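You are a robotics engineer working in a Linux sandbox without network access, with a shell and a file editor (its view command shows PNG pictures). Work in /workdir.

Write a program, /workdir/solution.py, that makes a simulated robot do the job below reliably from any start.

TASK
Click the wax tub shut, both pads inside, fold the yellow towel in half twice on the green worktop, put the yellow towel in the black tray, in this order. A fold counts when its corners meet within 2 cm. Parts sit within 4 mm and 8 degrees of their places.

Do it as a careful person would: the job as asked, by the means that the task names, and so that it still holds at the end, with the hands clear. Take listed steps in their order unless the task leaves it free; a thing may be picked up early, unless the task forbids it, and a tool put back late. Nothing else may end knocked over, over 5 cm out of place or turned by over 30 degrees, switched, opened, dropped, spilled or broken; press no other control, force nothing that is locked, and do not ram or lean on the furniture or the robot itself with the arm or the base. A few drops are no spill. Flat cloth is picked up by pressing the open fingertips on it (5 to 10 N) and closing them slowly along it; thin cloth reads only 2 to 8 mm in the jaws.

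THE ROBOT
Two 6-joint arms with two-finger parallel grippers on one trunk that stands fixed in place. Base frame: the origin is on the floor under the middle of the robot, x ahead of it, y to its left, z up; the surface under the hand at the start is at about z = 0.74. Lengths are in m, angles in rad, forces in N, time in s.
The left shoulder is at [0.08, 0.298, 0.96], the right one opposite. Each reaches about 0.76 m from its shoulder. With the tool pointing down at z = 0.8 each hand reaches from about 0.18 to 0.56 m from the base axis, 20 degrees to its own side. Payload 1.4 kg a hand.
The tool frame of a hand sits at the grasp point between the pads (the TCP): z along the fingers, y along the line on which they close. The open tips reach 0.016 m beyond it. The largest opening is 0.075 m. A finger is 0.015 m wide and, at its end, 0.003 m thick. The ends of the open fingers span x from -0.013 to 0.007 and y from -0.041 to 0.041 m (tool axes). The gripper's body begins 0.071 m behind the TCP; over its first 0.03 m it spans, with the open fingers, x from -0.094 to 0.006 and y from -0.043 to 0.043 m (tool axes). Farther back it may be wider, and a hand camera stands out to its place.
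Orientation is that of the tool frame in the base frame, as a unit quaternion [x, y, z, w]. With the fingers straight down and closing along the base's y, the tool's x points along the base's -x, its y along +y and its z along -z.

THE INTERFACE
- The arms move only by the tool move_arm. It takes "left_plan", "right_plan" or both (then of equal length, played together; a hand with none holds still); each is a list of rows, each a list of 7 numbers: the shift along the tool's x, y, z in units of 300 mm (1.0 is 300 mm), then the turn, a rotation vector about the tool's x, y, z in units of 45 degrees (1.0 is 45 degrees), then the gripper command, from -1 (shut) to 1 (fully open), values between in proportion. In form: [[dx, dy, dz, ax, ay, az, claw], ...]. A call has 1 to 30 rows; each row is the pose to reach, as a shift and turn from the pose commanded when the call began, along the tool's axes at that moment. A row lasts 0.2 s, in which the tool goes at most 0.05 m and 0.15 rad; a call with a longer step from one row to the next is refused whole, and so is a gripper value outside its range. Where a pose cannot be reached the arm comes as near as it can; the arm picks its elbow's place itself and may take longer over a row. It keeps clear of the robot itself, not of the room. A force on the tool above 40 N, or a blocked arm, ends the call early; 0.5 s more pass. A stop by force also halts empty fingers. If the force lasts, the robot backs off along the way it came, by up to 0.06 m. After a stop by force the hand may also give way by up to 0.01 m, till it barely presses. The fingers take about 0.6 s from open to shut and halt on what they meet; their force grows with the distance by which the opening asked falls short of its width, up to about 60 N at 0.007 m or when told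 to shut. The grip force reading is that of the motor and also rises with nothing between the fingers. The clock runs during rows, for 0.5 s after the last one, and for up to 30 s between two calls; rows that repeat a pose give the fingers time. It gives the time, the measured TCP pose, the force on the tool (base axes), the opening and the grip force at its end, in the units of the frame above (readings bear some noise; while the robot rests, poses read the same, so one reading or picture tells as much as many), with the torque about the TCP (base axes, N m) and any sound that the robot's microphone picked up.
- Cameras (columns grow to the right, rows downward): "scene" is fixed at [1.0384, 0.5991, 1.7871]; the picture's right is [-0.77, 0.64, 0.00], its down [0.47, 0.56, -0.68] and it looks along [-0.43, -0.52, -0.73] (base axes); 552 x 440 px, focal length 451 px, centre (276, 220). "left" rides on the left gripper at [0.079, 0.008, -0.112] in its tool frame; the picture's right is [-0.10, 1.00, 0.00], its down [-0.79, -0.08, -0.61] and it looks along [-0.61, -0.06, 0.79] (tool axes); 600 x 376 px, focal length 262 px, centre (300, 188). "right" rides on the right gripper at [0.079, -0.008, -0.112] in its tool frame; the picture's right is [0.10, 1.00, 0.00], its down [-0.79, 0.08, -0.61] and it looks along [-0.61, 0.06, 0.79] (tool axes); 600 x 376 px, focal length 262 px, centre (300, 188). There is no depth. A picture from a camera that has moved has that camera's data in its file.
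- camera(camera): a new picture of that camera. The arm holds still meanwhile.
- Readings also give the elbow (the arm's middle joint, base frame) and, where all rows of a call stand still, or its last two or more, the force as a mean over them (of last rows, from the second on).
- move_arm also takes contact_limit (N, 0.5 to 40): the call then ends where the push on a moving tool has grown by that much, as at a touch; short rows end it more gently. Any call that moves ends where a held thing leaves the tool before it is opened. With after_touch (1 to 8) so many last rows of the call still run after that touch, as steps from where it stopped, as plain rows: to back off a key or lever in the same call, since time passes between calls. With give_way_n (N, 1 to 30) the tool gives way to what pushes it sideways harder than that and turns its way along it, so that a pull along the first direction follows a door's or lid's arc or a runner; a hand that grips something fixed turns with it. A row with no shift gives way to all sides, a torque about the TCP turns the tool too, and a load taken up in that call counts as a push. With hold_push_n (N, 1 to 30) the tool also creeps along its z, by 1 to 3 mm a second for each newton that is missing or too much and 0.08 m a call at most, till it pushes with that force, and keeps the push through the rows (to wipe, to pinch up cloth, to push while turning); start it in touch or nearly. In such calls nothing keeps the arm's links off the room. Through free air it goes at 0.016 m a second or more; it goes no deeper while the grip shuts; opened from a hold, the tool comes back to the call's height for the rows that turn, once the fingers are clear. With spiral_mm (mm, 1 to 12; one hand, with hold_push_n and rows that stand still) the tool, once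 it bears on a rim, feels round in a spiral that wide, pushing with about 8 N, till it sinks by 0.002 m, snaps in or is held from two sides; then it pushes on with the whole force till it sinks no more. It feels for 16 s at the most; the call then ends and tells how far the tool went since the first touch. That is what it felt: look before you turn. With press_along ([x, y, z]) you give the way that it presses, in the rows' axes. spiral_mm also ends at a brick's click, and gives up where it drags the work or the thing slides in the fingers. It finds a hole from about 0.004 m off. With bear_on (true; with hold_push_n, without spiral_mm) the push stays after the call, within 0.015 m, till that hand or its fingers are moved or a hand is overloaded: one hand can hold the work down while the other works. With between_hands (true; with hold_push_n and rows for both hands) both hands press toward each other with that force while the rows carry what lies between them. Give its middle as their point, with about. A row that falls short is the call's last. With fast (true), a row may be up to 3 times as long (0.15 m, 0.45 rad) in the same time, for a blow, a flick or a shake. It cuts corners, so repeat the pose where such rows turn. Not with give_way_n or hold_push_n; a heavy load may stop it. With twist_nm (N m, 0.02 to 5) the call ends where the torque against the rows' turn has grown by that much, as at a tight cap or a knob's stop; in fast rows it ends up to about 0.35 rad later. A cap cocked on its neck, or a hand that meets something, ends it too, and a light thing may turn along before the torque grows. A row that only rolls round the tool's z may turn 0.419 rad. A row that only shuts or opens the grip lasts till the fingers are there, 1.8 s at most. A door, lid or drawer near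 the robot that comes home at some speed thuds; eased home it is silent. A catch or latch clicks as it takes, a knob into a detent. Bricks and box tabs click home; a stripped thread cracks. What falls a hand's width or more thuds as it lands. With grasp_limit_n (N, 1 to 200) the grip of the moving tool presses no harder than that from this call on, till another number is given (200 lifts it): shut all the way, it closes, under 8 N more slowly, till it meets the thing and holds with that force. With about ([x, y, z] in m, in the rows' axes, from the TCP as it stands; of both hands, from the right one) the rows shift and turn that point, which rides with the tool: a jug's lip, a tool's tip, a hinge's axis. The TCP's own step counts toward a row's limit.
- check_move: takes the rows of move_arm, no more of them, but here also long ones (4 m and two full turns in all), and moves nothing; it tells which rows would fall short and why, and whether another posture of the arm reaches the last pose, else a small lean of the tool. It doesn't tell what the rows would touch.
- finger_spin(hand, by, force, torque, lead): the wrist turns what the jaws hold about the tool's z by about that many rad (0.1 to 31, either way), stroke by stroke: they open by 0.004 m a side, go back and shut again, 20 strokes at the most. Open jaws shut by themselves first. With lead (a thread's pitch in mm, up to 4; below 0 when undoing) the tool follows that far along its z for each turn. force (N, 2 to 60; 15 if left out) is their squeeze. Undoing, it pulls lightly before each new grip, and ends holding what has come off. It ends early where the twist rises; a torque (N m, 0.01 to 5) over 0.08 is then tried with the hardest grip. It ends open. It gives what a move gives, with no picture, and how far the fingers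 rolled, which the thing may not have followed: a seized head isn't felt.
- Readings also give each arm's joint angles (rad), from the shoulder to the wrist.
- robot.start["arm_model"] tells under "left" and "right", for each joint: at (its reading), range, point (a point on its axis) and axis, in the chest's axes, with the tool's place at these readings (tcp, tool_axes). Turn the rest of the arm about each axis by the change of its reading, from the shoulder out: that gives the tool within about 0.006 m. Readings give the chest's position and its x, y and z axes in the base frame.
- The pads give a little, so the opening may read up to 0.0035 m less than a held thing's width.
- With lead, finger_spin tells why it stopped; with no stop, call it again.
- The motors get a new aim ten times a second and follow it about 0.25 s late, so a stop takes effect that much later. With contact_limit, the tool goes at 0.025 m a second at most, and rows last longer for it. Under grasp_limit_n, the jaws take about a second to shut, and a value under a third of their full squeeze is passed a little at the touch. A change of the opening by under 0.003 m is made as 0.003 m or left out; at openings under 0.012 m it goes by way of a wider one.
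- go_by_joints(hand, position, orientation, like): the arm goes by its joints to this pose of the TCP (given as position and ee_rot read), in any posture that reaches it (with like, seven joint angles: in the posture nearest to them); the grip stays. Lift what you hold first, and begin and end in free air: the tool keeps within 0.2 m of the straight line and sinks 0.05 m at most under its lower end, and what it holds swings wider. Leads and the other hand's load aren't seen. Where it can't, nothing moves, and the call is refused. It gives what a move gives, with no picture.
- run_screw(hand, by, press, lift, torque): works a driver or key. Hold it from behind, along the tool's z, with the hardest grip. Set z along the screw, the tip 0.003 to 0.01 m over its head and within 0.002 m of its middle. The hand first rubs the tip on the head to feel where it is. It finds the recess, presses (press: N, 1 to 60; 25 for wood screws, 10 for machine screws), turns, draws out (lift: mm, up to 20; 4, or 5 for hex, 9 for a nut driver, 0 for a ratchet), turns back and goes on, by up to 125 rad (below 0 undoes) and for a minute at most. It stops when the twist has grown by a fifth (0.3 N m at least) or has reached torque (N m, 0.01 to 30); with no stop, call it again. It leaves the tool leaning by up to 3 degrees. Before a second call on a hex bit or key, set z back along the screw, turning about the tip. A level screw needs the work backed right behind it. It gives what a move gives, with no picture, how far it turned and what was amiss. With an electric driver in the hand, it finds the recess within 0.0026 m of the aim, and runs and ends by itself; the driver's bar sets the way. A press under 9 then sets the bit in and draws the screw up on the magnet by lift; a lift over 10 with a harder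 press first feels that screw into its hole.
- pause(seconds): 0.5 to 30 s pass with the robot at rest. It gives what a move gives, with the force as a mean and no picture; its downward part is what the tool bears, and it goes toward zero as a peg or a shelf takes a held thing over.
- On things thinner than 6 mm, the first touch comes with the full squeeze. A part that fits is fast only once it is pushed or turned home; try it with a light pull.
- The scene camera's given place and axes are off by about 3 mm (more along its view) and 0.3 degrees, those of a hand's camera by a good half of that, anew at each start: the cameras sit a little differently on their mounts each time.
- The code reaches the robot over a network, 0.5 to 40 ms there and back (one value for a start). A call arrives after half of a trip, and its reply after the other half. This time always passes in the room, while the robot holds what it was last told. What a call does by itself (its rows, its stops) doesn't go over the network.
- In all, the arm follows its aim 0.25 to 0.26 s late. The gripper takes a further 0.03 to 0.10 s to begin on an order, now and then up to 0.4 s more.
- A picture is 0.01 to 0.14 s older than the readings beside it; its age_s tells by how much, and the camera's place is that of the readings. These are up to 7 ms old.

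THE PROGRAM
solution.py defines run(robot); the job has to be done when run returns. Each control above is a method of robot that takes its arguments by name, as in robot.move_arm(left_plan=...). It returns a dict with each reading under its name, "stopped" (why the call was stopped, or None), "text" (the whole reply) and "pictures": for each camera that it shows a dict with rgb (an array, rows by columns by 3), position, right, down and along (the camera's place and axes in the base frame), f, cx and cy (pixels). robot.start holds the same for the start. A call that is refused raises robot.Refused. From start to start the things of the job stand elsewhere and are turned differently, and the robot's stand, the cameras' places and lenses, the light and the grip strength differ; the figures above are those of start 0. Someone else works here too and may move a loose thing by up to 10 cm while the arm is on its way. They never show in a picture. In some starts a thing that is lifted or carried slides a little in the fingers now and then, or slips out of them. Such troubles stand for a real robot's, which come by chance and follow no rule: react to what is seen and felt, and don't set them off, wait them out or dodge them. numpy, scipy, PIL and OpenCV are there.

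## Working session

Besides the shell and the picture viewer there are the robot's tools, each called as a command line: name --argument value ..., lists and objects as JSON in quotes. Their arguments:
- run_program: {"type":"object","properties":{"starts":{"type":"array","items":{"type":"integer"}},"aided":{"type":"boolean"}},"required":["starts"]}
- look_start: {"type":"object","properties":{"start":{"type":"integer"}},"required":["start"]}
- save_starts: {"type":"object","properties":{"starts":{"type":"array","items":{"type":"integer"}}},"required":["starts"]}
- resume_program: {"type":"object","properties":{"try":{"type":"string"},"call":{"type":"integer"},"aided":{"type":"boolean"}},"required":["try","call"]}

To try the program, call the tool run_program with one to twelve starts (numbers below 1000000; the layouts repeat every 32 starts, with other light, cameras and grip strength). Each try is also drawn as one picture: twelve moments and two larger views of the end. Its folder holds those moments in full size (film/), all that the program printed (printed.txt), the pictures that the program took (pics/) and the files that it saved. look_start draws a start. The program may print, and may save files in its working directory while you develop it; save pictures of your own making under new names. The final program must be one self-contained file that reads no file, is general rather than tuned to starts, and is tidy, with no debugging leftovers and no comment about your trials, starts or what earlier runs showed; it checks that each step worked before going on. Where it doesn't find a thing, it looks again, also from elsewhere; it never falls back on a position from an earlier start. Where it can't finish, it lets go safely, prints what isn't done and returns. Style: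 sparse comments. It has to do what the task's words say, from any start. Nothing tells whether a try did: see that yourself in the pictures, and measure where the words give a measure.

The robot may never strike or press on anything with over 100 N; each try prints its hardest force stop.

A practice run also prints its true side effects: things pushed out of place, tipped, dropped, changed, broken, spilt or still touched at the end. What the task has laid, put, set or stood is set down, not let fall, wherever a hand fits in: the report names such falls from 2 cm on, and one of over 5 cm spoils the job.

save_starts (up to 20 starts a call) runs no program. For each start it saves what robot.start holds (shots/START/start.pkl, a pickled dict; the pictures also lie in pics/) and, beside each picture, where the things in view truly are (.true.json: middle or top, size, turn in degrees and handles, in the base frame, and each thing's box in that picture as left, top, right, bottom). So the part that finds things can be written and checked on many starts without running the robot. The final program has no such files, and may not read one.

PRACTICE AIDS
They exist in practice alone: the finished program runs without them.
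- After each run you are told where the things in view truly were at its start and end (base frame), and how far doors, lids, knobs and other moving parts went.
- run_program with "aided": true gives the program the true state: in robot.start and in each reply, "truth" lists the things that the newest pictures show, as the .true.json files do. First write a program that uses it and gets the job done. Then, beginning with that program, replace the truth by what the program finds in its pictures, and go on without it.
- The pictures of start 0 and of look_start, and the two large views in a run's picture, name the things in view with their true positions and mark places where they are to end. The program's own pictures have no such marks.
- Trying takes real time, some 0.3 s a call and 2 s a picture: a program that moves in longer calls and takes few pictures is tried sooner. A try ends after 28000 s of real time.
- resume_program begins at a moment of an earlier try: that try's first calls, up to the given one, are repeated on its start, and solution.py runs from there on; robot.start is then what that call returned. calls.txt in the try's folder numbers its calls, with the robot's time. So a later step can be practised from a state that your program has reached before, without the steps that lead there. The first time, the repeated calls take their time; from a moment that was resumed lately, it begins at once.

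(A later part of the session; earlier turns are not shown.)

```bash
cd /workdir && ls && ls dev | head -100 && wc -l src/*.py && cat src/c_tub.py
```

```text
__pycache__
dev
mk.sh
pics
runs
shots
solution.py
src
start0
a1.py
a2.py
a3.py
a4.py
a5.py
a6.py
a7.pkl
a7.py
a8.py
a9.py
a_core_v2.py
a_core_v3.py
a_core_v4.py
a_core_v5.py
al.py
b_vision_v4.py
b_vision_v5.py
base0.py
bias.py
c.sh
c0.py
c_tub_v2.py
c_tub_v3.py
c_tub_v4.py
c_tub_v5.py
cases.txt
comb.py
cr.py
cre.pkl
cre.py
cre2.py
cz.py
d2.py
d3.py
d_towel_before.py
d_towel_final_v1.py
d_towel_final_v2.py
d_towel_hooks.py
d_towel_v1.py
d_towel_v2.py
d_towel_v3.py
d_towel_v4.py
d_towel_v5.py
d_towel_v6.py
dbg.py
dv.py
e1.py
e2.py
e3.py
e4.py
e5.py
e6.py
e7.py
e8.py
e9.py
ed.py
ey.py
f1.py
f1s.py
f1t.py
f2.npy
f2.pkl
f2.py
f2s.py
f2t.py
f3.py
f4.py
f5.py
f6.py
f7.py
final.py
final_v1.py
final_v10.py
final_v11.py
final_v13.py
final_v2.py
final_v3.py
final_v5.py
final_v7.py
final_v8.py
final_v9.py
fr.py
g.sh
g1.py
gw.py
h1.py
h2.py
h3.py
h4.py
hd.py
hp.py
kin.py
l2.py
lagstat.py
ld.py
lib.py
lidstat.py
mc.py
mc2.py
old_core.py
  346 src/a_core.py
  404 src/b_vision.py
  360 src/c_tub.py
  354 src/d_towel.py
   27 src/e_survey.py
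   35 src/f_lid.py
   23 src/f_main.py
   33 src/f_near.py
   13 src/f_second.py
   10 src/f_stow.py
   34 src/f_stroke.py
   15 src/f_tub.py
   26 src/f_wedge.py
   19 src/g_final.py
 1699 total


def hand_points():
    """A rough shell of the fingers, open and gripping, the gripper's body and the camera, from the fingertips in tool axes."""
    points = [(x, side * (opening / 2 + y), -0.076 * t)
              for opening in (OPEN, 0.04) for t in np.linspace(0, 1, 8) for side in (-1, 1)
              for x, y in ((0.008 - 0.016 * t, 0.0), (-0.012 - 0.06 * t, 0.0), (-0.03 * t, 0.004 + 0.036 * t))]
    points += [(x, y, -0.087) for x in (-0.096, -0.06, -0.03, 0.004) for y in (-0.06, -0.03, 0, 0.03, 0.06)]
    points += [(0.077 + x, y, -0.128 + z) for x in (-0.02, 0.02) for y in (-0.025, 0, 0.025) for z in (-0.02, 0.02)]
    return np.array(points)


def clearance(p, R, things):
    """The least distance between the hand and round things, given as (kind, foot)."""
    points = p + hand_points() @ R.T
    least = 1.0
    for kind, foot in things:
        radius, _, top = SHAPES[kind][0]
        across = np.linalg.norm(points[:, :2] - foot[:2], axis=1) - radius - 0.002
        least = min(least, np.maximum(across, points[:, 2] - foot[2] - top - 0.004).min())
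    return least


def lookout(p, R, tilt):
    """Where a hand has to be for its camera to see a place past what it carries."""
    return at(p, CARRY) + np.cross(R[:, 1], UP) * np.clip(0.03 - 0.09 * tilt, 0, 0.04)


def hides(view, tub, foot):
    """Whether a place is seen within the tub's outline, as its label and contents are."""
    u, v = view.pixel(foot + UP * 0.008).round().astype(int)
    mask = silhouette(view, "tub", tub)
    return 0 <= v < mask.shape[0] and 0 <= u < mask.shape[1] and bool(mask[v, u])


class Tub:
    """The left hand puts the pads into the tub and presses the lid on."""

    TILTS = np.radians([0, 5, -5, 10, -10, 15, -15, 20, -20, 25, -25, 30, 35, 40, 45, 48])

    def __init__(self, rig):
        self.rig, self.arm = rig, rig.left
        self.things = []
        self.tilt = 0.0
        self.level, self.pads = TABLE, 0
        self.carried = None

    def others(self, foot):
        return [(kind, other) for kind, other in self.things if norm(other[:2] - foot[:2]) > 0.02]

    def known(self, kind):
        return [foot for name, foot in self.things if name == kind]

    def note(self, view, kinds=KINDS):
        """Updates the list of things by a view; what it should show but doesn't is struck off."""
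        for kind in kinds:
            feet = find_round(view, kind, self.level if view.arm else TABLE)
            if kind != "tub":
                feet = [foot for foot in feet if not any(hides(view, tub, foot) for tub in self.known("tub"))]
            for foot in self.known(kind):
                gone = view.bare(silhouette(view, kind, foot)) > 0.6
                if not gone and all(norm(foot - new) > 0.035 for new in feet):
                    feet.append(foot)
            self.things = [item for item in self.things if item[0] != kind]
            self.things += [(kind, foot) for foot in feet[:2 if kind == "pad" else 1]]

    def look(self, arm=None):
        view = self.rig.look(arm)
        self.note(view, [kind for kind in KINDS[::-1] if not (self.carried and self.carried[0] == kind)])
        return view

    def posture(self, p, tilts):
        """The cost, tilt and orientation of the best way to hold the hand at p and above it: upright, clear and unstretched."""
        options, arm, others = [], self.arm, self.others(p)
        above = at(p, max(CARRY, p[2] + 0.04))
        for turn in np.radians([0, 20, -20, 40, -40, 60, -60, 80, -80, 100, -100]):
            for tilt in tilts:
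                R = facing(arm.bearing(p) + turn, tilt)
                room = min(clearance(p, R, others), 0.015)
                if room > -0.004 and (p - 0.13 * R[:, 2])[0] > 0.23:
                    cost = 0.002 * abs(turn) + 0.0005 * norm(rotvec(arm.R.T @ R)) + 0.02 * abs(tilt) - room
                    options.append((cost, tilt, R, False))
        while options:
            options.sort(key=lambda option: -option[0])
            cost, tilt, R, rated = options.pop()
            if not rated:
                bend = arm.bend(above, R)
                least = min(bend, arm.bend(lookout(p, R, tilt), R)) if p[2] > TABLE + RIM / 2 else bend
                options += [(cost + 0.035 * max(0.95 - least, 0), tilt, R, True)] if bend else []
            elif self.rig.allows(arm, [(above, R), (p, R)]):
                return cost, tilt, R
        return None

    def travel(self, p, R, **options):
        arm = self.arm
        high = max(CARRY, p[2])
        path = [(at(arm.p, high), arm.R)] if arm.p[2] < high - 0.015 else []
        if norm(rotvec(arm.R.T @ R)) > 2.3:
            # The short way round might lead past the wrist's stop.
            midway = at(arm.p + p + 0.3 * (arm.base - p), 2 * high) / 2
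            path.append((midway, facing(arm.bearing(midway), self.tilt)))
        return self.rig.move({arm: path + [(at(p, high), R)] + ([(p, R)] if p[2] < high else [])}, **options)

    def nearest(self, kind, p):
        """The nearest thing of a kind; if none is known, it is sought from several places."""
        for place in (None, (0.3, 0.3), (0.42, 0.15), (0.38, 0.48), (0.26, 0.1), (0.26, 0.5), (0.47, 0.3)):
            if self.known(kind):
                return min(self.known(kind), key=lambda foot: norm(foot[:2] - p[:2]))
            if place:
                self.travel(at(place, 0.95), facing(self.arm.bearing(place), 0.3 * (place[0] > 0.35)))
                self.look(self.arm)
            self.look()
        raise Trouble(f"the {kind} can't be found")

    def hover(self, kind, foot, tilts):
        """Goes above a thing, following it if it is moved. Returns its foot, the hand's orientation and the view."""
        rig, arm = self.rig, self.arm
        for _ in range(8):
            top = foot + UP * RIM * (kind == "tub")
            best = self.posture(top, tilts) or (not self.carried and self.posture(top, self.TILTS))
            if not best:
                raise Again(f"the {kind} is out of reach")
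            _, self.tilt, R = best
            p = at(foot, CARRY)
            if self.carried:
                beyond = lookout(p, R, self.tilt)
                p = next((q for q in (beyond, (p + beyond) / 2) if rig.allows(arm, [(q, R)])), p)
            self.travel(p, R, opening=arm.opening if self.carried else OPEN)
            view = self.look(arm)
            if self.carried:
                self.held(view)
            now, share = fit_round(view, kind, foot, height=1e-4 if self.carried else 0.004, reach=14)
            if share > 0.25 and norm(now[:2] - foot[:2]) < 0.012:
                return now, R, view
            debug('hover', kind, mm(foot), mm(now), round(share, 2))
            if share < 0.5:
                self.look()
                now = at(self.nearest(kind, foot), foot[2])
            foot = now
        raise Again(f"the {kind} isn't where it was seen")

    def held(self, view, least=0.62):
        """Where the carried thing's foot lies; it may have slid in the jaws."""
        arm = self.arm
        kind, offset, frame = self.carried
        if abs(arm.width - 2 * SHAPES[kind][0][0]) < 0.005:
            for reach in (4, 14):
                foot, share = fit_round(view, kind, arm.p + arm.R @ offset, arm.R @ frame, 0.004, reach, close=True)
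                debug('held', kind, mm(foot), round(share, 2), mm(arm.R.T @ (foot - arm.p)), true_foot(self.rig, kind, foot))
                if share > least:
                    self.carried = (kind, arm.R.T @ (foot - arm.p), frame)
                    return foot
        raise Again(f"the {kind} has slipped")

    def pick(self, kind, foot, tilts):
        """Feels for the worktop round a thing, rises a little and takes it."""
        rig, arm = self.rig, self.arm
        foot, R, _ = self.hover(kind, foot, tilts)
        # A tilted finger's lowest corner lies beside its middle.
        lowest = UP * 0.005 * abs(np.sin(self.tilt))
        for height, step, slack in ((0.036, 0.03, 0.02), (0.026, 0.004, 0.005)):
            if clearance(foot, R, self.others(foot)) < -0.006:
                raise Again("something is in the way")
            rig.move({arm: [(foot + UP * height + lowest, R)]}, step=step)
            now, share = fit_round(self.look(arm), kind, foot, height=0.004, reach=12)
            debug('pick', kind, mm(foot), mm(now), round(share, 2), true_foot(rig, kind, now), 'tilt', self.tilt)
            if share < 0.3 or norm(now[:2] - foot[:2]) > slack:
                raise Again(f"the {kind} has moved")
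            foot = now
        rig.move({arm: [(foot - UP * 0.004 + lowest, R)]}, step=0.006)
        floor = arm.p[2] - lowest[2]
        show(rig, 'floor %.1f' % mm(floor - foot[2]))
        if floor > foot[2] + 0.012:
            raise Again("a finger has landed on something")
        floor = min(floor, foot[2] + 0.007)
        grasp = at(foot, floor + GRIP_HEIGHT[kind]) + lowest * (kind == "lid")
        rig.move({arm: [(grasp, R)]}, step=0.004)
        rig.settle({arm: grasp}, across=0.002, height=0.0018)
        show(rig, 'settled %s' % mm(arm.p - grasp))
        self.carried = (kind, arm.R.T @ (at(foot, foot[2]) - arm.p), arm.R.T)
        rig.grip([arm], 0.0, grasp_limit_n=SQUEEZE[kind])
        self.things = self.others(foot)
        rig.move({arm: [(arm.p + UP * 0.025, R)]}, step=0.012)
        self.held(rig.look(arm))

    def let_go(self, opening=OPEN):
        arm = self.arm
        self.rig.grip([arm], opening, rows=1)
        self.carried = None
        if arm.p[2] < CARRY:
            self.rig.move({arm: [(at(arm.p, max(CARRY, arm.p[2] + 0.03)), arm.R)]}, step=0.015)

    def bare_places(self):
        """Places on the bare worktop that the hand can reach at any tilt, each with the orientation for it."""
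        scene = self.look()
        green = scene.mask("green")
        ring = np.array([way(a) * r for a in np.arange(12) * np.pi / 6 for r in (0.015, 0.045)])
        places = [np.array([x, y, self.level]) for x in np.arange(0.3, 0.53, 0.025) for y in np.arange(0.1, 0.56, 0.025)]
        for place in sorted(places, key=lambda p: norm(p[:2] - (0.38, 0.33))):
            u, v = np.clip(scene.pixel(place + ring).round().astype(int), 0, np.array(green.shape[::-1]) - 1).T
            if green[v, u].all() and all(norm(place - foot) > 0.085 for _, foot in self.things):
                best = self.posture(place, [self.tilt])
                if best:
                    yield place, best[2]

    def set_down(self):
        """Sets down what the hand still holds."""
        rig, arm = self.rig, self.arm
        if self.carried and arm.width > 0.01 and not rig.snapped:
            for place, R in islice(self.bare_places(), 4):
                low = place - UP * (R @ self.carried[1])[2]
                if not self.travel(place + UP * 0.03, R) and not rig.snapped:
                    rig.move({arm: [(low - UP * 0.002, R)]}, step=0.006)
                # A snap means that the tub has come along, wedged in the lid, and now stands shut.
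                if rig.snapped or arm.p[2] < low[2] + 0.013:
                    self.things.append(("tub" if rig.snapped else self.carried[0], place))
                    break
            else:
                rig.move({arm: [(at(arm.p, TABLE), arm.R)]}, step=0.006, contact_limit=12)
        self.let_go()

    def fetch(self, kind):
        """Takes a thing at a tilt that also suits the tub; if there is none, it is moved to a better place first."""
        mouth = self.nearest("tub", self.arm.p) + UP * RIM
        foot = self.nearest(kind, mouth)
        options = []
        for tilt in self.TILTS[(np.abs(self.TILTS - self.tilt) < np.radians(16)) & (self.TILTS >= min(self.tilt, -0.1))]:
            both = [self.posture(p, [tilt]) for p in (foot, mouth)]
            if all(both):
                options.append((both[0][0] + both[1][0], tilt))
        if options:
            return self.pick(kind, foot, [min(options)[1]])
        self.pick(kind, foot, self.TILTS)
        raise Again(f"the {kind} needs another grip")

    def inspect(self):
        """Looks at the tub with the empty hand and presses down what isn't home. Returns how many of its three parts are."""
        rig, arm = self.rig, self.arm
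        for pressed in range(4):
            tub, R, view = self.hover("tub", self.nearest("tub", arm.p), self.TILTS)
            lid, share = fit_round(view, "lid", at(tub, self.level + LID_SEAT), height=0.004, reach=12, close=True)
            lidded = self.pads == 2 and share > 0.6
            debug('shut', mm(lid - at(tub, self.level)), round(share, 2), true_foot(self.rig, 'lid', tub))
            if lidded and (rig.snapped or pressed) and abs(lid[2] - self.level - LID_SEAT) < 0.006:
                return 3
            if not lidded:
                if self.pads:
                    # Pads near the rim blur its outline, so its height is taken from before.
                    tub = fit_round(view, "tub", at(tub, self.level))[0]
                tub, share = fit_round(view, "mouth", tub, height=0.001 if self.pads else 0.004, reach=5)
                top, fit = filling(view, tub)
                debug('inspect', mm(tub), round(share, 2), true_foot(rig, 'tub', tub), mm(top), round(fit, 2), [t['foot_top_z'] + [t['tilt']] for t in truth(rig, 'wax pad')])
                if share > 0.5 and fit > 0.85 and (pressed or top < 0.053 or (share > 0.7 and top < 0.068)):
                    self.level = tub[2] if share > 0.85 else self.level
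                    self.pads = int(top > 0.03) + int(top > 0.053)
                    return self.pads
            top = at(lid if lidded else tub, self.level + RIM)
            rig.move({arm: [(top + UP * 0.025, R)]}, opening=0.0, hold=3)
            rig.move({arm: [(top - UP * 0.008 * (not lidded), R)]}, step=0.006)
            if lidded:
                self.press()
            self.let_go(0.0)
        raise Trouble("something is stuck in the tub's mouth")

    def enter(self, depth):
        """Lowers the carried thing onto the tub, to a depth below the rim. Returns how deep it has got."""
        rig, arm = self.rig, self.arm
        for _ in range(5):
            tub, R, view = self.hover("tub", at(self.nearest("tub", arm.p), self.level), [self.tilt])
            mouth, share = fit_round(view, "mouth", tub, height=0.002, reach=6)
            mouth = mouth if share > 0.4 else tub
            tub = fit_round(view, "tub", mouth, reach=4)[0]
            debug('align', mm(tub), mm(mouth), round(share, 2), true_foot(rig, 'tub', tub), 'tilt', self.tilt)
            mouth = mouth + UP * (RIM + 0.001)
            above = mouth + UP * 0.016 - R @ self.carried[1]
            rig.move({arm: [(above + UP * 0.008, R), (above, R)]}, step=0.012)
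            view = rig.look(arm)
            self.held(view)
            now, share = fit_round(view, "tub", tub, reach=6)
            debug('align2', mm(now), round(share, 2), true_foot(rig, 'tub', tub))
            if share > 0.2 and norm(now - tub) < (0.009 if share > 0.28 else 0.004):
                mouth += now - tub
                break
            if view.bare(silhouette(view, "tub", tub)) < 0.03:
                break
            self.look(arm)
        else:
            raise Again("the tub keeps moving")
        rig.settle({arm: mouth + UP * 0.006 - arm.R @ self.carried[1]}, across=0.003, height=0.0025)
        for _ in range(2):
            # The shoulder alone does the lowering, on an arc that is aimed at the mouth.
            arc = arm.fk(arm.q)[2][:3, 1]
            gap = (arm.p + arm.R @ self.carried[1] - mouth)[2]
            rig.settle({arm: mouth + arc * gap / arc[2] - arm.R @ self.carried[1]}, across=0.0006, height=0.01, tries=4)
        rig.creep({arm: arm.motor + np.eye(6)[1] * ((gap + 0.003) / -arc[2] + arm.lag(arm.q))})
        rig.settle({arm: mouth - UP * depth - arm.R @ self.carried[1]}, across=0.002, height=0.002, tries=3)
        show(rig, 'entered')
        # The rim now hides part of its outline.
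        return (mouth - self.held(rig.look(arm), 0.42))[2]

    def insert_pad(self):
        for _ in range(3):
            if self.enter(0.006) > 0.0015:
                return self.let_go(0.056)
        raise Again("the pad doesn't go in")

    def press(self):
        """Presses harder and harder till the lid snaps."""
        rig, arm = self.rig, self.arm
        for force in (8, 14, 20, 26, 32):
            if not rig.snapped:
                rig.play({arm: [(rig.bearing_on(arm, -force * UP), 0.0)] * 2})
                show(rig, 'press %d' % force)
        rig.play({arm: [(arm.motor, 0.0)] * 2})

    def wedged(self):
        """Lifts the lid off the tub. Returns whether the tub has come up with it, and then sets both back."""
        rig, arm = self.rig, self.arm
        p, R, before = arm.p, arm.R, rig.look()
        shape = silhouette(before, "tub", self.nearest("tub", p))
        debug('before', true_foot(rig, 'tub', p), true_foot(rig, 'lid', p))
        rig.move({arm: [(p + UP * 0.035, R)]}, step=0.008)
        after = rig.look()
        debug('wedged', round(before.bare(shape), 2), round(after.bare(shape), 2), true_foot(rig, 'tub', p), true_foot(rig, 'lid', p))
        if after.bare(shape) < before.bare(shape) + 0.12:
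            return False
        rig.move({arm: [(p - UP * 0.004, R)]}, step=0.006)
        return True

    def cap(self):
        """A lid that meets the rim turns askew in the jaws: it is pressed straight if partly in, else gripped anew."""
        if self.enter(0.01) > 0.004 or self.wedged():
            self.press()
        if not self.rig.snapped:
            raise Again("the lid doesn't snap on")
        self.let_go()

    def close(self, views):
        for view in views:
            if view.arm is not self.rig.right:
                self.note(view, KINDS[::-1])
        why = ""
        for _ in range(14):
            try:
                parts = self.inspect()
                if parts == 3:
                    return
                self.rig.snapped = False
                if parts < 2:
                    self.fetch("pad")
                    self.insert_pad()
                else:
                    self.fetch("lid")
                    self.cap()
            except Again as again:
                why = str(again)
                debug('AGAIN', why)
                self.set_down()
                self.look()
        raise Trouble(why)
```

```bash
cd /workdir && cat src/a_core.py src/g_final.py src/e_survey.py && cat dev/final.py
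```

```text
"""Put two wax pads in their tub, click its lid shut, fold the towel twice and lay it in the tray."""
from contextlib import suppress
from itertools import islice, product

import cv2
import numpy as np
from scipy.optimize import least_squares
from scipy.spatial.transform import Rotation

TABLE = 0.74
CLOTH = TABLE + 0.004
UP = np.array([0.0, 0.0, 1.0])
OPEN = 0.075
TIP = np.array([0.002, 0.0, 0.016])
JOINTS = [0, 1, 3, 4, 5, 6]
# Per joint: the lag that friction causes, the play in the gears (rad) and the stiffness (N m / rad).
LAG = np.array([0.006, 0.022, 0.015, 0.011, 0.007, 0.009])
PLAY = np.array([0.0033, 0.0017, 0.0004, 0.0008, 0.0016, 0.0019])
STIFF = np.array([80.0, 80.0, 80.0, 40.0, 10.0, 10.0])
CARRY = TABLE + 0.105
RIM, LID_SEAT = 0.064, 0.052
TRAY, TRAY_RIM = 0.26, 0.04
GRIP_HEIGHT = {"pad": 0.007, "lid": 0.0045}
SQUEEZE = {"pad": 25, "lid": 45}
# By layers of cloth: what the jaws have to read at the first grip, the second and so on.
LEAST_WIDTHS = {1: (0.0018, 0.0018, 0.0014), 2: (0.005, 0.005, 0.004), 4: (0.0114, 0.0112, 0.011, 0.0104, 0.0096, 0.0077)}
# Grips on the folded towel: how far before the middle of its fold, how much is taken in, and the hand's tilt.
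STACK_GRIPS = [(0.028, 0.068, 0.22), (0.028, 0.068, 0.26), (0.016, 0.068, 0.22), (0.04, 0.064, 0.24)]
# Round things as cylinders: radius, bottom, top.
SHAPES = {
    "pad": [(0.0225, 0.001, 0.016)],
    "lid": [(0.030, 0.0, 0.015)],
    "tub": [(0.027, 0.0, 0.064), (0.029, 0.049, 0.051)],
    "mouth": [(0.0247, RIM, RIM)],
}
KINDS = ("pad", "lid", "tub")


class Trouble(Exception):
    """The job can't be finished."""


    """A step failed and is worth another try."""


def rot(v):
    return Rotation.from_rotvec(v).as_matrix()


def rotvec(R):
    return Rotation.from_matrix(R).as_rotvec()


def norm(v):
    return float(np.linalg.norm(v))


def unit(v):
    return np.asarray(v, float) / max(norm(v), 1e-9)


def at(p, z):
    return np.array([p[0], p[1], z], float)


def heading(v):
    return float(np.arctan2(v[1], v[0]))


def way(angle):
    return np.array([np.cos(angle), np.sin(angle), 0.0])


def facing(yaw, tilt=0.0, toward=None):
    """Fingers down, the camera looking along yaw; the fingers lean by tilt toward a heading."""
    lean = np.cross(way(yaw if toward is None else toward), UP)
    return rot(lean * tilt) @ rot(UP * yaw) @ np.diag([-1.0, 1.0, -1.0])


class Arm:
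    """Kinematics of one arm; offsets and shift take the motors' readings to the hand's true pose."""

    def __init__(self, name, start):
        model = start["arm_model"][name]
        chest = np.array(start["chest position"])
        self.name = name
        self.side = 1 if name == "left" else -1
        self.zero = np.array(model["at"])[JOINTS]
        self.low, self.high = np.array(model["range"])[JOINTS].T
        self.low[2] = 0.38
        self.points = np.array(model["point"])[JOINTS] + chest
        self.axes = np.array([unit(model["axis"][j]) for j in JOINTS])
        self.tcp = np.array(model["tcp"]) + chest
        self.frame = Rotation.from_matrix(np.array(model["tool_axes"]).T).as_matrix()
        self.base = at(self.points[0], 0)
        self.offsets, self.shift = np.zeros(6), np.zeros(3)
        self.opening = OPEN
        self.q = self.zero
        self.update(start)
        self.sent, self.adrift = self.motor, False

    def update(self, reply):
        q = np.array(reply[self.name + "_joint angles"])[JOINTS]
        p, _, J = self.chain(q)
        self.motor = q + np.linalg.pinv(J[:3]) @ (reply[self.name + "_position"] - p)
        self.q = np.clip(self.q, self.motor - PLAY, self.motor + PLAY)
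        self.width, self.squeeze = reply[self.name + "_grip_width"], reply[self.name + "_grip_force"]
        self.force = np.array(reply.get(self.name + "_mean force", reply[self.name + "_contact_force"]))

    @property
    def p(self):
        return self.fk(self.q)[0]

    @property
    def R(self):
        return self.fk(self.q)[1]

    def chain(self, q):
        """The TCP's pose as the robot reckons it, and its Jacobian."""
        R, t = np.eye(3), np.zeros(3)
        points, axes = np.zeros((6, 3)), np.zeros((6, 3))
        for i, turn in enumerate(rot(self.axes * (q - self.zero)[:, None])):
            points[i], axes[i] = R @ self.points[i] + t, R @ self.axes[i]
            t = t + R @ (self.points[i] - turn @ self.points[i])
            R = R @ turn
        p = R @ self.tcp + t
        return p, R @ self.frame, np.vstack([np.cross(axes, p - points).T, axes.T])

    def fk(self, q):
        """The true pose of the point between the fingertips, and its Jacobian."""
        p, R, J = self.chain(q + self.offsets)
        J[:3] += np.cross(J[3:].T, R @ TIP).T
        return p + R @ TIP + self.shift, R, J

    def ik(self, p, R, q):
        weight = np.array([1, 1, 1, 0.3, 0.3, 0.3])
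        for _ in range(40):
            now_p, now_R, J = self.fk(q)
            error = np.r_[p - now_p, rotvec(R @ now_R.T)] * weight
            if norm(error) < 2e-5:
                break
            J = J * weight[:, None]
            step = J.T @ np.linalg.solve(J @ J.T + 2e-5 * np.eye(6), error)
            stuck = np.where(step > 0, q >= self.high, q <= self.low)
            if stuck.any():
                step = np.linalg.lstsq(J * ~stuck, error, rcond=1e-3)[0]
            q = np.clip(q + step * min(1, 0.3 / max(np.abs(step).max(), 1e-9)), self.low, self.high)
        return q, norm(error)

    def bend(self, p, R, margin=0.08):
        """The elbow's angle at a pose; 0 if the pose is out of reach."""
        q, error = self.ik(p, R, np.array([-self.bearing(p), 0.7, 1.4, 0.8, 1.57, 0.0]))
        return q[2] * (error < 3e-4 and np.all(q > self.low + margin) and np.all(q < self.high - margin))

    def leaning(self, p, R, toward):
        """Leans an orientation toward a heading till the arm gets to p without stretching."""
        for tilt in np.radians(np.arange(0, 37, 4)):
            leant = rot(np.cross(way(toward), UP) * tilt) @ R
            if self.bend(p, leant) > 0.8:
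                break
        return leant

    def lag(self, q):
        """How far each joint trails its command; the shoulder's friction grows with its load."""
        lag = LAG + PLAY
        lag[1] += 0.045 * (norm(self.chain(q)[0][:2] - self.base[:2]) - 0.4)
        return lag

    def bearing(self, p):
        return heading(np.asarray(p)[:2] - self.base[:2])


class Rig:
    """Moves the soft arms; commands lead each joint by its friction lag."""

    def __init__(self, robot):
        self.robot = robot
        self.left, self.right = Arm("left", robot.start), Arm("right", robot.start)
        self.arms = (self.left, self.right)
        self.scene_fix = np.zeros(6)
        self.reply = robot.start
        self.snapped, self.rested = False, True

    def take(self, reply):
        self.reply, self.rested = reply, False
        self.snapped |= "snap" in str(reply.get("heard"))
        for arm in self.arms:
            arm.update(reply)

    def play(self, plans, **options):
        """plans: for each arm, rows of (joint angles, opening). Returns why it stopped early, if it did."""
        rows = {arm: [(arm.sent, arm.opening)] for arm in plans}
        for i in range(len(next(iter(plans.values())))):
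            now = {arm: np.clip(plan[i][0], arm.low + 0.01, arm.high - 0.01) for arm, plan in plans.items()}
            ends = [(arm.chain(rows[arm][-1][0]), arm.chain(q)) for arm, q in now.items()]
            parts = 1 + int(max(max(norm(a[0] - b[0]) / 0.045, norm(rotvec(a[1].T @ b[1])) / 0.14) for a, b in ends))
            for arm, q in now.items():
                rows[arm] += [(part, plans[arm][i][1]) for part in np.linspace(rows[arm][-1][0], q, parts + 1)[1:]]
        for first in range(1, len(next(iter(rows.values()))), 30):
            call = {}
            for arm in rows:
                p0, R0, _ = arm.chain(arm.sent)
                call[arm.name + "_plan"] = []
                for q, opening in rows[arm][first:first + 30]:
                    p, R, _ = arm.chain(q)
                    row = np.r_[R0.T @ (p - p0) / 0.3, rotvec(R0.T @ R) / (np.pi / 4), np.clip(2 * opening / OPEN - 1, -1, 1)]
                    call[arm.name + "_plan"].append(row.tolist())
            self.take(self.robot.move_arm(**call, **options))
            stop = self.reply["stopped"] or ("out of reach" if "out of reach" in self.reply["text"] else None)
            for arm in rows:
                arm.sent, arm.opening = rows[arm][first:first + 30][-1]
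            if stop:
                for arm in rows:
                    arm.sent, arm.opening, arm.adrift = arm.motor, rows[arm][first][1], True
                return stop
        return None

    def anchor(self, arm):
        """Rows count from the last command, which is unknown once a call has ended early; this sets it anew."""
        p, R, _ = arm.chain(arm.sent)
        with suppress(self.robot.Refused):
            self.take(self.robot.go_by_joints(hand=arm.name, position=p.tolist(), like=np.insert(arm.sent, 2, 0).tolist(),
                                              orientation=Rotation.from_matrix(R).as_quat().tolist()))
            arm.adrift = False
            debug('anchored', mm(arm.chain(arm.motor)[0] - p))

    def move(self, paths, step=0.03, hold=1, opening=None, **options):
        """paths: for each arm, the same number of (fingertip position, orientation) waypoints."""
        for arm in paths:
            if arm.adrift and arm.p[2] > TABLE + 0.085:
                self.anchor(arm)
        poses = {arm: [] for arm in paths}
        last = {arm: (arm.p, arm.R) for arm in paths}
        for i in range(len(next(iter(paths.values())))):
            turns = {arm: rotvec(last[arm][1].T @ paths[arm][i][1]) for arm in paths}
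            parts = 1 + int(max(max(norm(paths[a][i][0] - last[a][0]) / step, norm(turns[a]) / min(0.13, 6 * step))
                                for a in paths))
            for arm in paths:
                p0, R0 = last[arm]
                for t in np.arange(1, parts + 1) / parts:
                    poses[arm].append((p0 + (paths[arm][i][0] - p0) * t, R0 @ rot(turns[arm] * t)))
                last[arm] = paths[arm][i]
        plans = {}
        for arm in paths:
            q, reached, lead, plan = arm.q, arm.q, np.zeros(6), []
            for p, R in poses[arm]:
                q, error = arm.ik(p, R, q)
                if error > 0.02:
                    raise Again("a place is out of reach")
                moved = np.abs(q - reached) > 0.003
                lead = np.where(moved, np.sign(q - reached), lead)
                reached = np.where(moved, q, reached)
                plan.append((q + lead * arm.lag(q), arm.opening if opening is None else opening))
            plans[arm] = plan + plan[-1:] * hold
        return self.play(plans, **options)

    def creep(self, aims):
        """Eases the joints' commands over to these angles."""
        rows = 2 + int(max(np.max(np.abs(aim - arm.motor) - arm.lag(arm.q)) for arm, aim in aims.items()).clip(0) / 0.01)
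        plans = {}
        for arm, aim in aims.items():
            taut = arm.motor + np.clip(aim - arm.motor, -0.7 * arm.lag(arm.q), 0.7 * arm.lag(arm.q))
            plans[arm] = [(q, arm.opening) for q in np.linspace(taut, aim, rows)]
        return self.play(plans)

    def settle(self, goals, across=0.001, height=0.002, tries=6):
        """Creeps up on fingertip positions: the shoulder sets the height, the wrist the rest; the elbow is too jerky."""
        last = {arm: np.zeros(6) for arm in goals}
        for _ in range(tries):
            aims = {}
            for arm, goal in goals.items():
                p, _, J = arm.fk(arm.q)
                error, step = goal - p, np.zeros(6)
                if abs(error[2]) > height:
                    step[[1, 3, 4]] = np.linalg.lstsq(J[:3, [1, 3, 4]], error, rcond=0.02)[0]
                elif norm(error[:2]) > across:
                    step[3:5] = np.linalg.lstsq(J[:2, 3:5], error[:2], rcond=0.02)[0]
                step = np.clip(step, -0.08, 0.08) * (np.abs(step) > 0.002)
                if step.any():
                    fresh = arm.q + step + np.sign(step) * arm.lag(arm.q) * np.where(step * last[arm] < 0, 0.75, 0.9)
                    further = arm.sent + np.sign(step) * np.clip(np.abs(step), 0.0035, 0.012)
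                    aims[arm] = np.where(step == 0, arm.motor, np.where(step * last[arm] > 0, further, fresh))
                last[arm] = step
            if not aims or self.creep(aims):
                break

    def allows(self, arm, poses):
        """Whether the arm gets to these poses, one after another, clear of the robot itself."""
        if not all(arm.bend(p, R) for p, R in poses):
            return False
        if min((p - 0.13 * R[:, 2])[0] for p, R in poses) > 0.33:
            return True
        p0, R0, _ = arm.chain(arm.sent)
        q, rows = arm.q, []
        for p, R in poses:
            q = arm.ik(p - [0.01, 0, 0.012], R, q)[0]
            p, R, _ = arm.chain(q)
            rows.append(np.r_[R0.T @ (p - p0) / 0.3, rotvec(R0.T @ R) / (np.pi / 4), 1].tolist())
        return "fall short" not in self.robot.check_move(**{arm.name + "_plan": rows})["text"]

    def bearing_on(self, arm, force):
        """Joint commands that make the fingertips push with this force where they stand."""
        give = arm.fk(arm.q)[2][:3].T @ force / STIFF
        return arm.motor + give + np.clip(give, -LAG, LAG)

    def grip(self, arms, opening, rows=3, **options):
        return self.play({arm: [(arm.motor, w) for w in np.linspace(arm.opening, opening, rows + 1)[1:]] + [(arm.motor, opening)]
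                          for arm in arms}, **options)

    def park(self, arms, opening=None):
        """Takes the hands up and aside, out of the scene camera's way."""
        paths = {}
        for arm in arms:
            above = at(arm.p, max(arm.p[2], TABLE + 0.12))
            aside = np.array([0.29, arm.side * 0.38, 0.93])
            if norm(arm.p - aside) > 0.03:
                paths[arm] = [(above, arm.leaning(above, arm.R, arm.bearing(above))), (aside, facing(0))]
        if paths:
            self.move(paths, step=0.04, opening=opening)

    def slide(self, arm, p, R, shift, opening):
        """Presses the fingertips on a thing and slides it along the worktop."""
        self.move({arm: [(p + shift / 2 + UP * 0.07, R), (p + UP * 0.03, R)]}, opening=opening)
        self.move({arm: [(p - UP * 0.012, R), (p + shift - UP * 0.012, R)]}, step=0.006)
        show(self, 'slid', [arm])
        self.move({arm: [(arm.p + UP * 0.07, R)]})

    def look(self, arm=None):
        if arm and not self.rested:
            # A hand comes to rest later than its readings do.
            self.take(self.robot.pause(seconds=0.7))
            self.rested = True
        name = arm.name if arm else "scene"
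        return View(self.robot.camera(camera=name)["pictures"][name], arm, self.scene_fix)

    def seek(self, finder, name):
        """What finder makes of the scene camera's view or, failing that, of the hands' views from above."""
        for arm, y in ((None, 0), (None, 0), (self.right, -0.35), (self.right, -0.1), (self.left, 0.1)):
            self.park(self.arms)
            if arm:
                self.move({arm: [(np.array([0.28, y, 0.98]), facing(0))]}, step=0.04)
            found = finder(self.look(arm))
            if found is not None:
                return found
        raise Trouble(f"the {name} can't be found")


def run(robot):
    rig = Rig(robot)
    tub = Tub(rig)
    towel = Towel(rig, tub)
    steps = [("shutting the tub on both pads", lambda: tub.close(survey(rig))),
             ("the first fold", lambda: towel.do(towel.first_fold)),
             ("the second fold", lambda: towel.do(towel.second_fold)),
             ("laying the towel in the tray", lambda: towel.do(towel.stow))]
    try:
        while steps:
            steps[0][1]()
            steps.pop(0)
    except (Trouble, Again, robot.Refused) as trouble:
        print(f"Not done: {', '.join(name for name, _ in steps)} ({trouble}).")
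        for release in (tub.set_down if tub.carried else towel.let_go, lambda: rig.park(rig.arms, OPEN)):
            with suppress(Trouble, Again, robot.Refused):
                release()


def survey(rig):
    """Views the worktop from several poses of each hand and calibrates the arms. Returns the views."""
    for _ in range(2):
        scene = rig.look()
        corners = towel_corners(scene)
        if corners is None:
            corners, scene = rig.seek(towel_corners, "towel"), rig.look()
        views = [scene] + [rig.look(arm) for arm in rig.arms]
        for ahead, aside, z, turn in ((0.02, 0.0, 0.97, 0.4), (0.1, 0.03, 0.9, 1.4), (0.0, 0.03, 0.87, -0.1)):
            goals = {}
            for arm, corner in zip(rig.arms, corners):
                p, R = at(corner + [ahead, arm.side * aside, 0], z), facing(-arm.side * turn)
                p[0] = max(p[0], 0.28)
                while not arm.bend(p, R) and p[0] > 0.28:
                    p = p + 0.02 * unit(at(arm.base - p, 0))
                goals[arm] = [(p, R)]
            rig.move(goals, step=0.04, opening=0.0)
            views += [rig.look(arm) for arm in rig.arms]
        counts = calibrate(rig, views, corners)
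        debug('calibrated', counts, [np.degrees(a.offsets).round(1) for a in rig.arms])
        if min(counts) >= 6:
            rig.park([rig.right])
            return views
        rig.park(rig.arms)
    raise Trouble("the cameras don't agree on where things lie")
import re, sys
parts = ['a_core', 'b_vision', 'c_tub', 'd_towel', 'e_survey', 'g_final']
text = '\n\n\n'.join(open(f'/workdir/src/{p}.py').read().strip('\n') for p in parts) + '\n'
lines = [l for l in text.split('\n') if not re.match(r'\s*(debug|show|shots|tw)\(', l)]
text = re.sub(r'\n{4,}', '\n\n\n', '\n'.join(lines))
open(sys.argv[1] if len(sys.argv) > 1 else '/workdir/solution.py', 'w').write(text)
```

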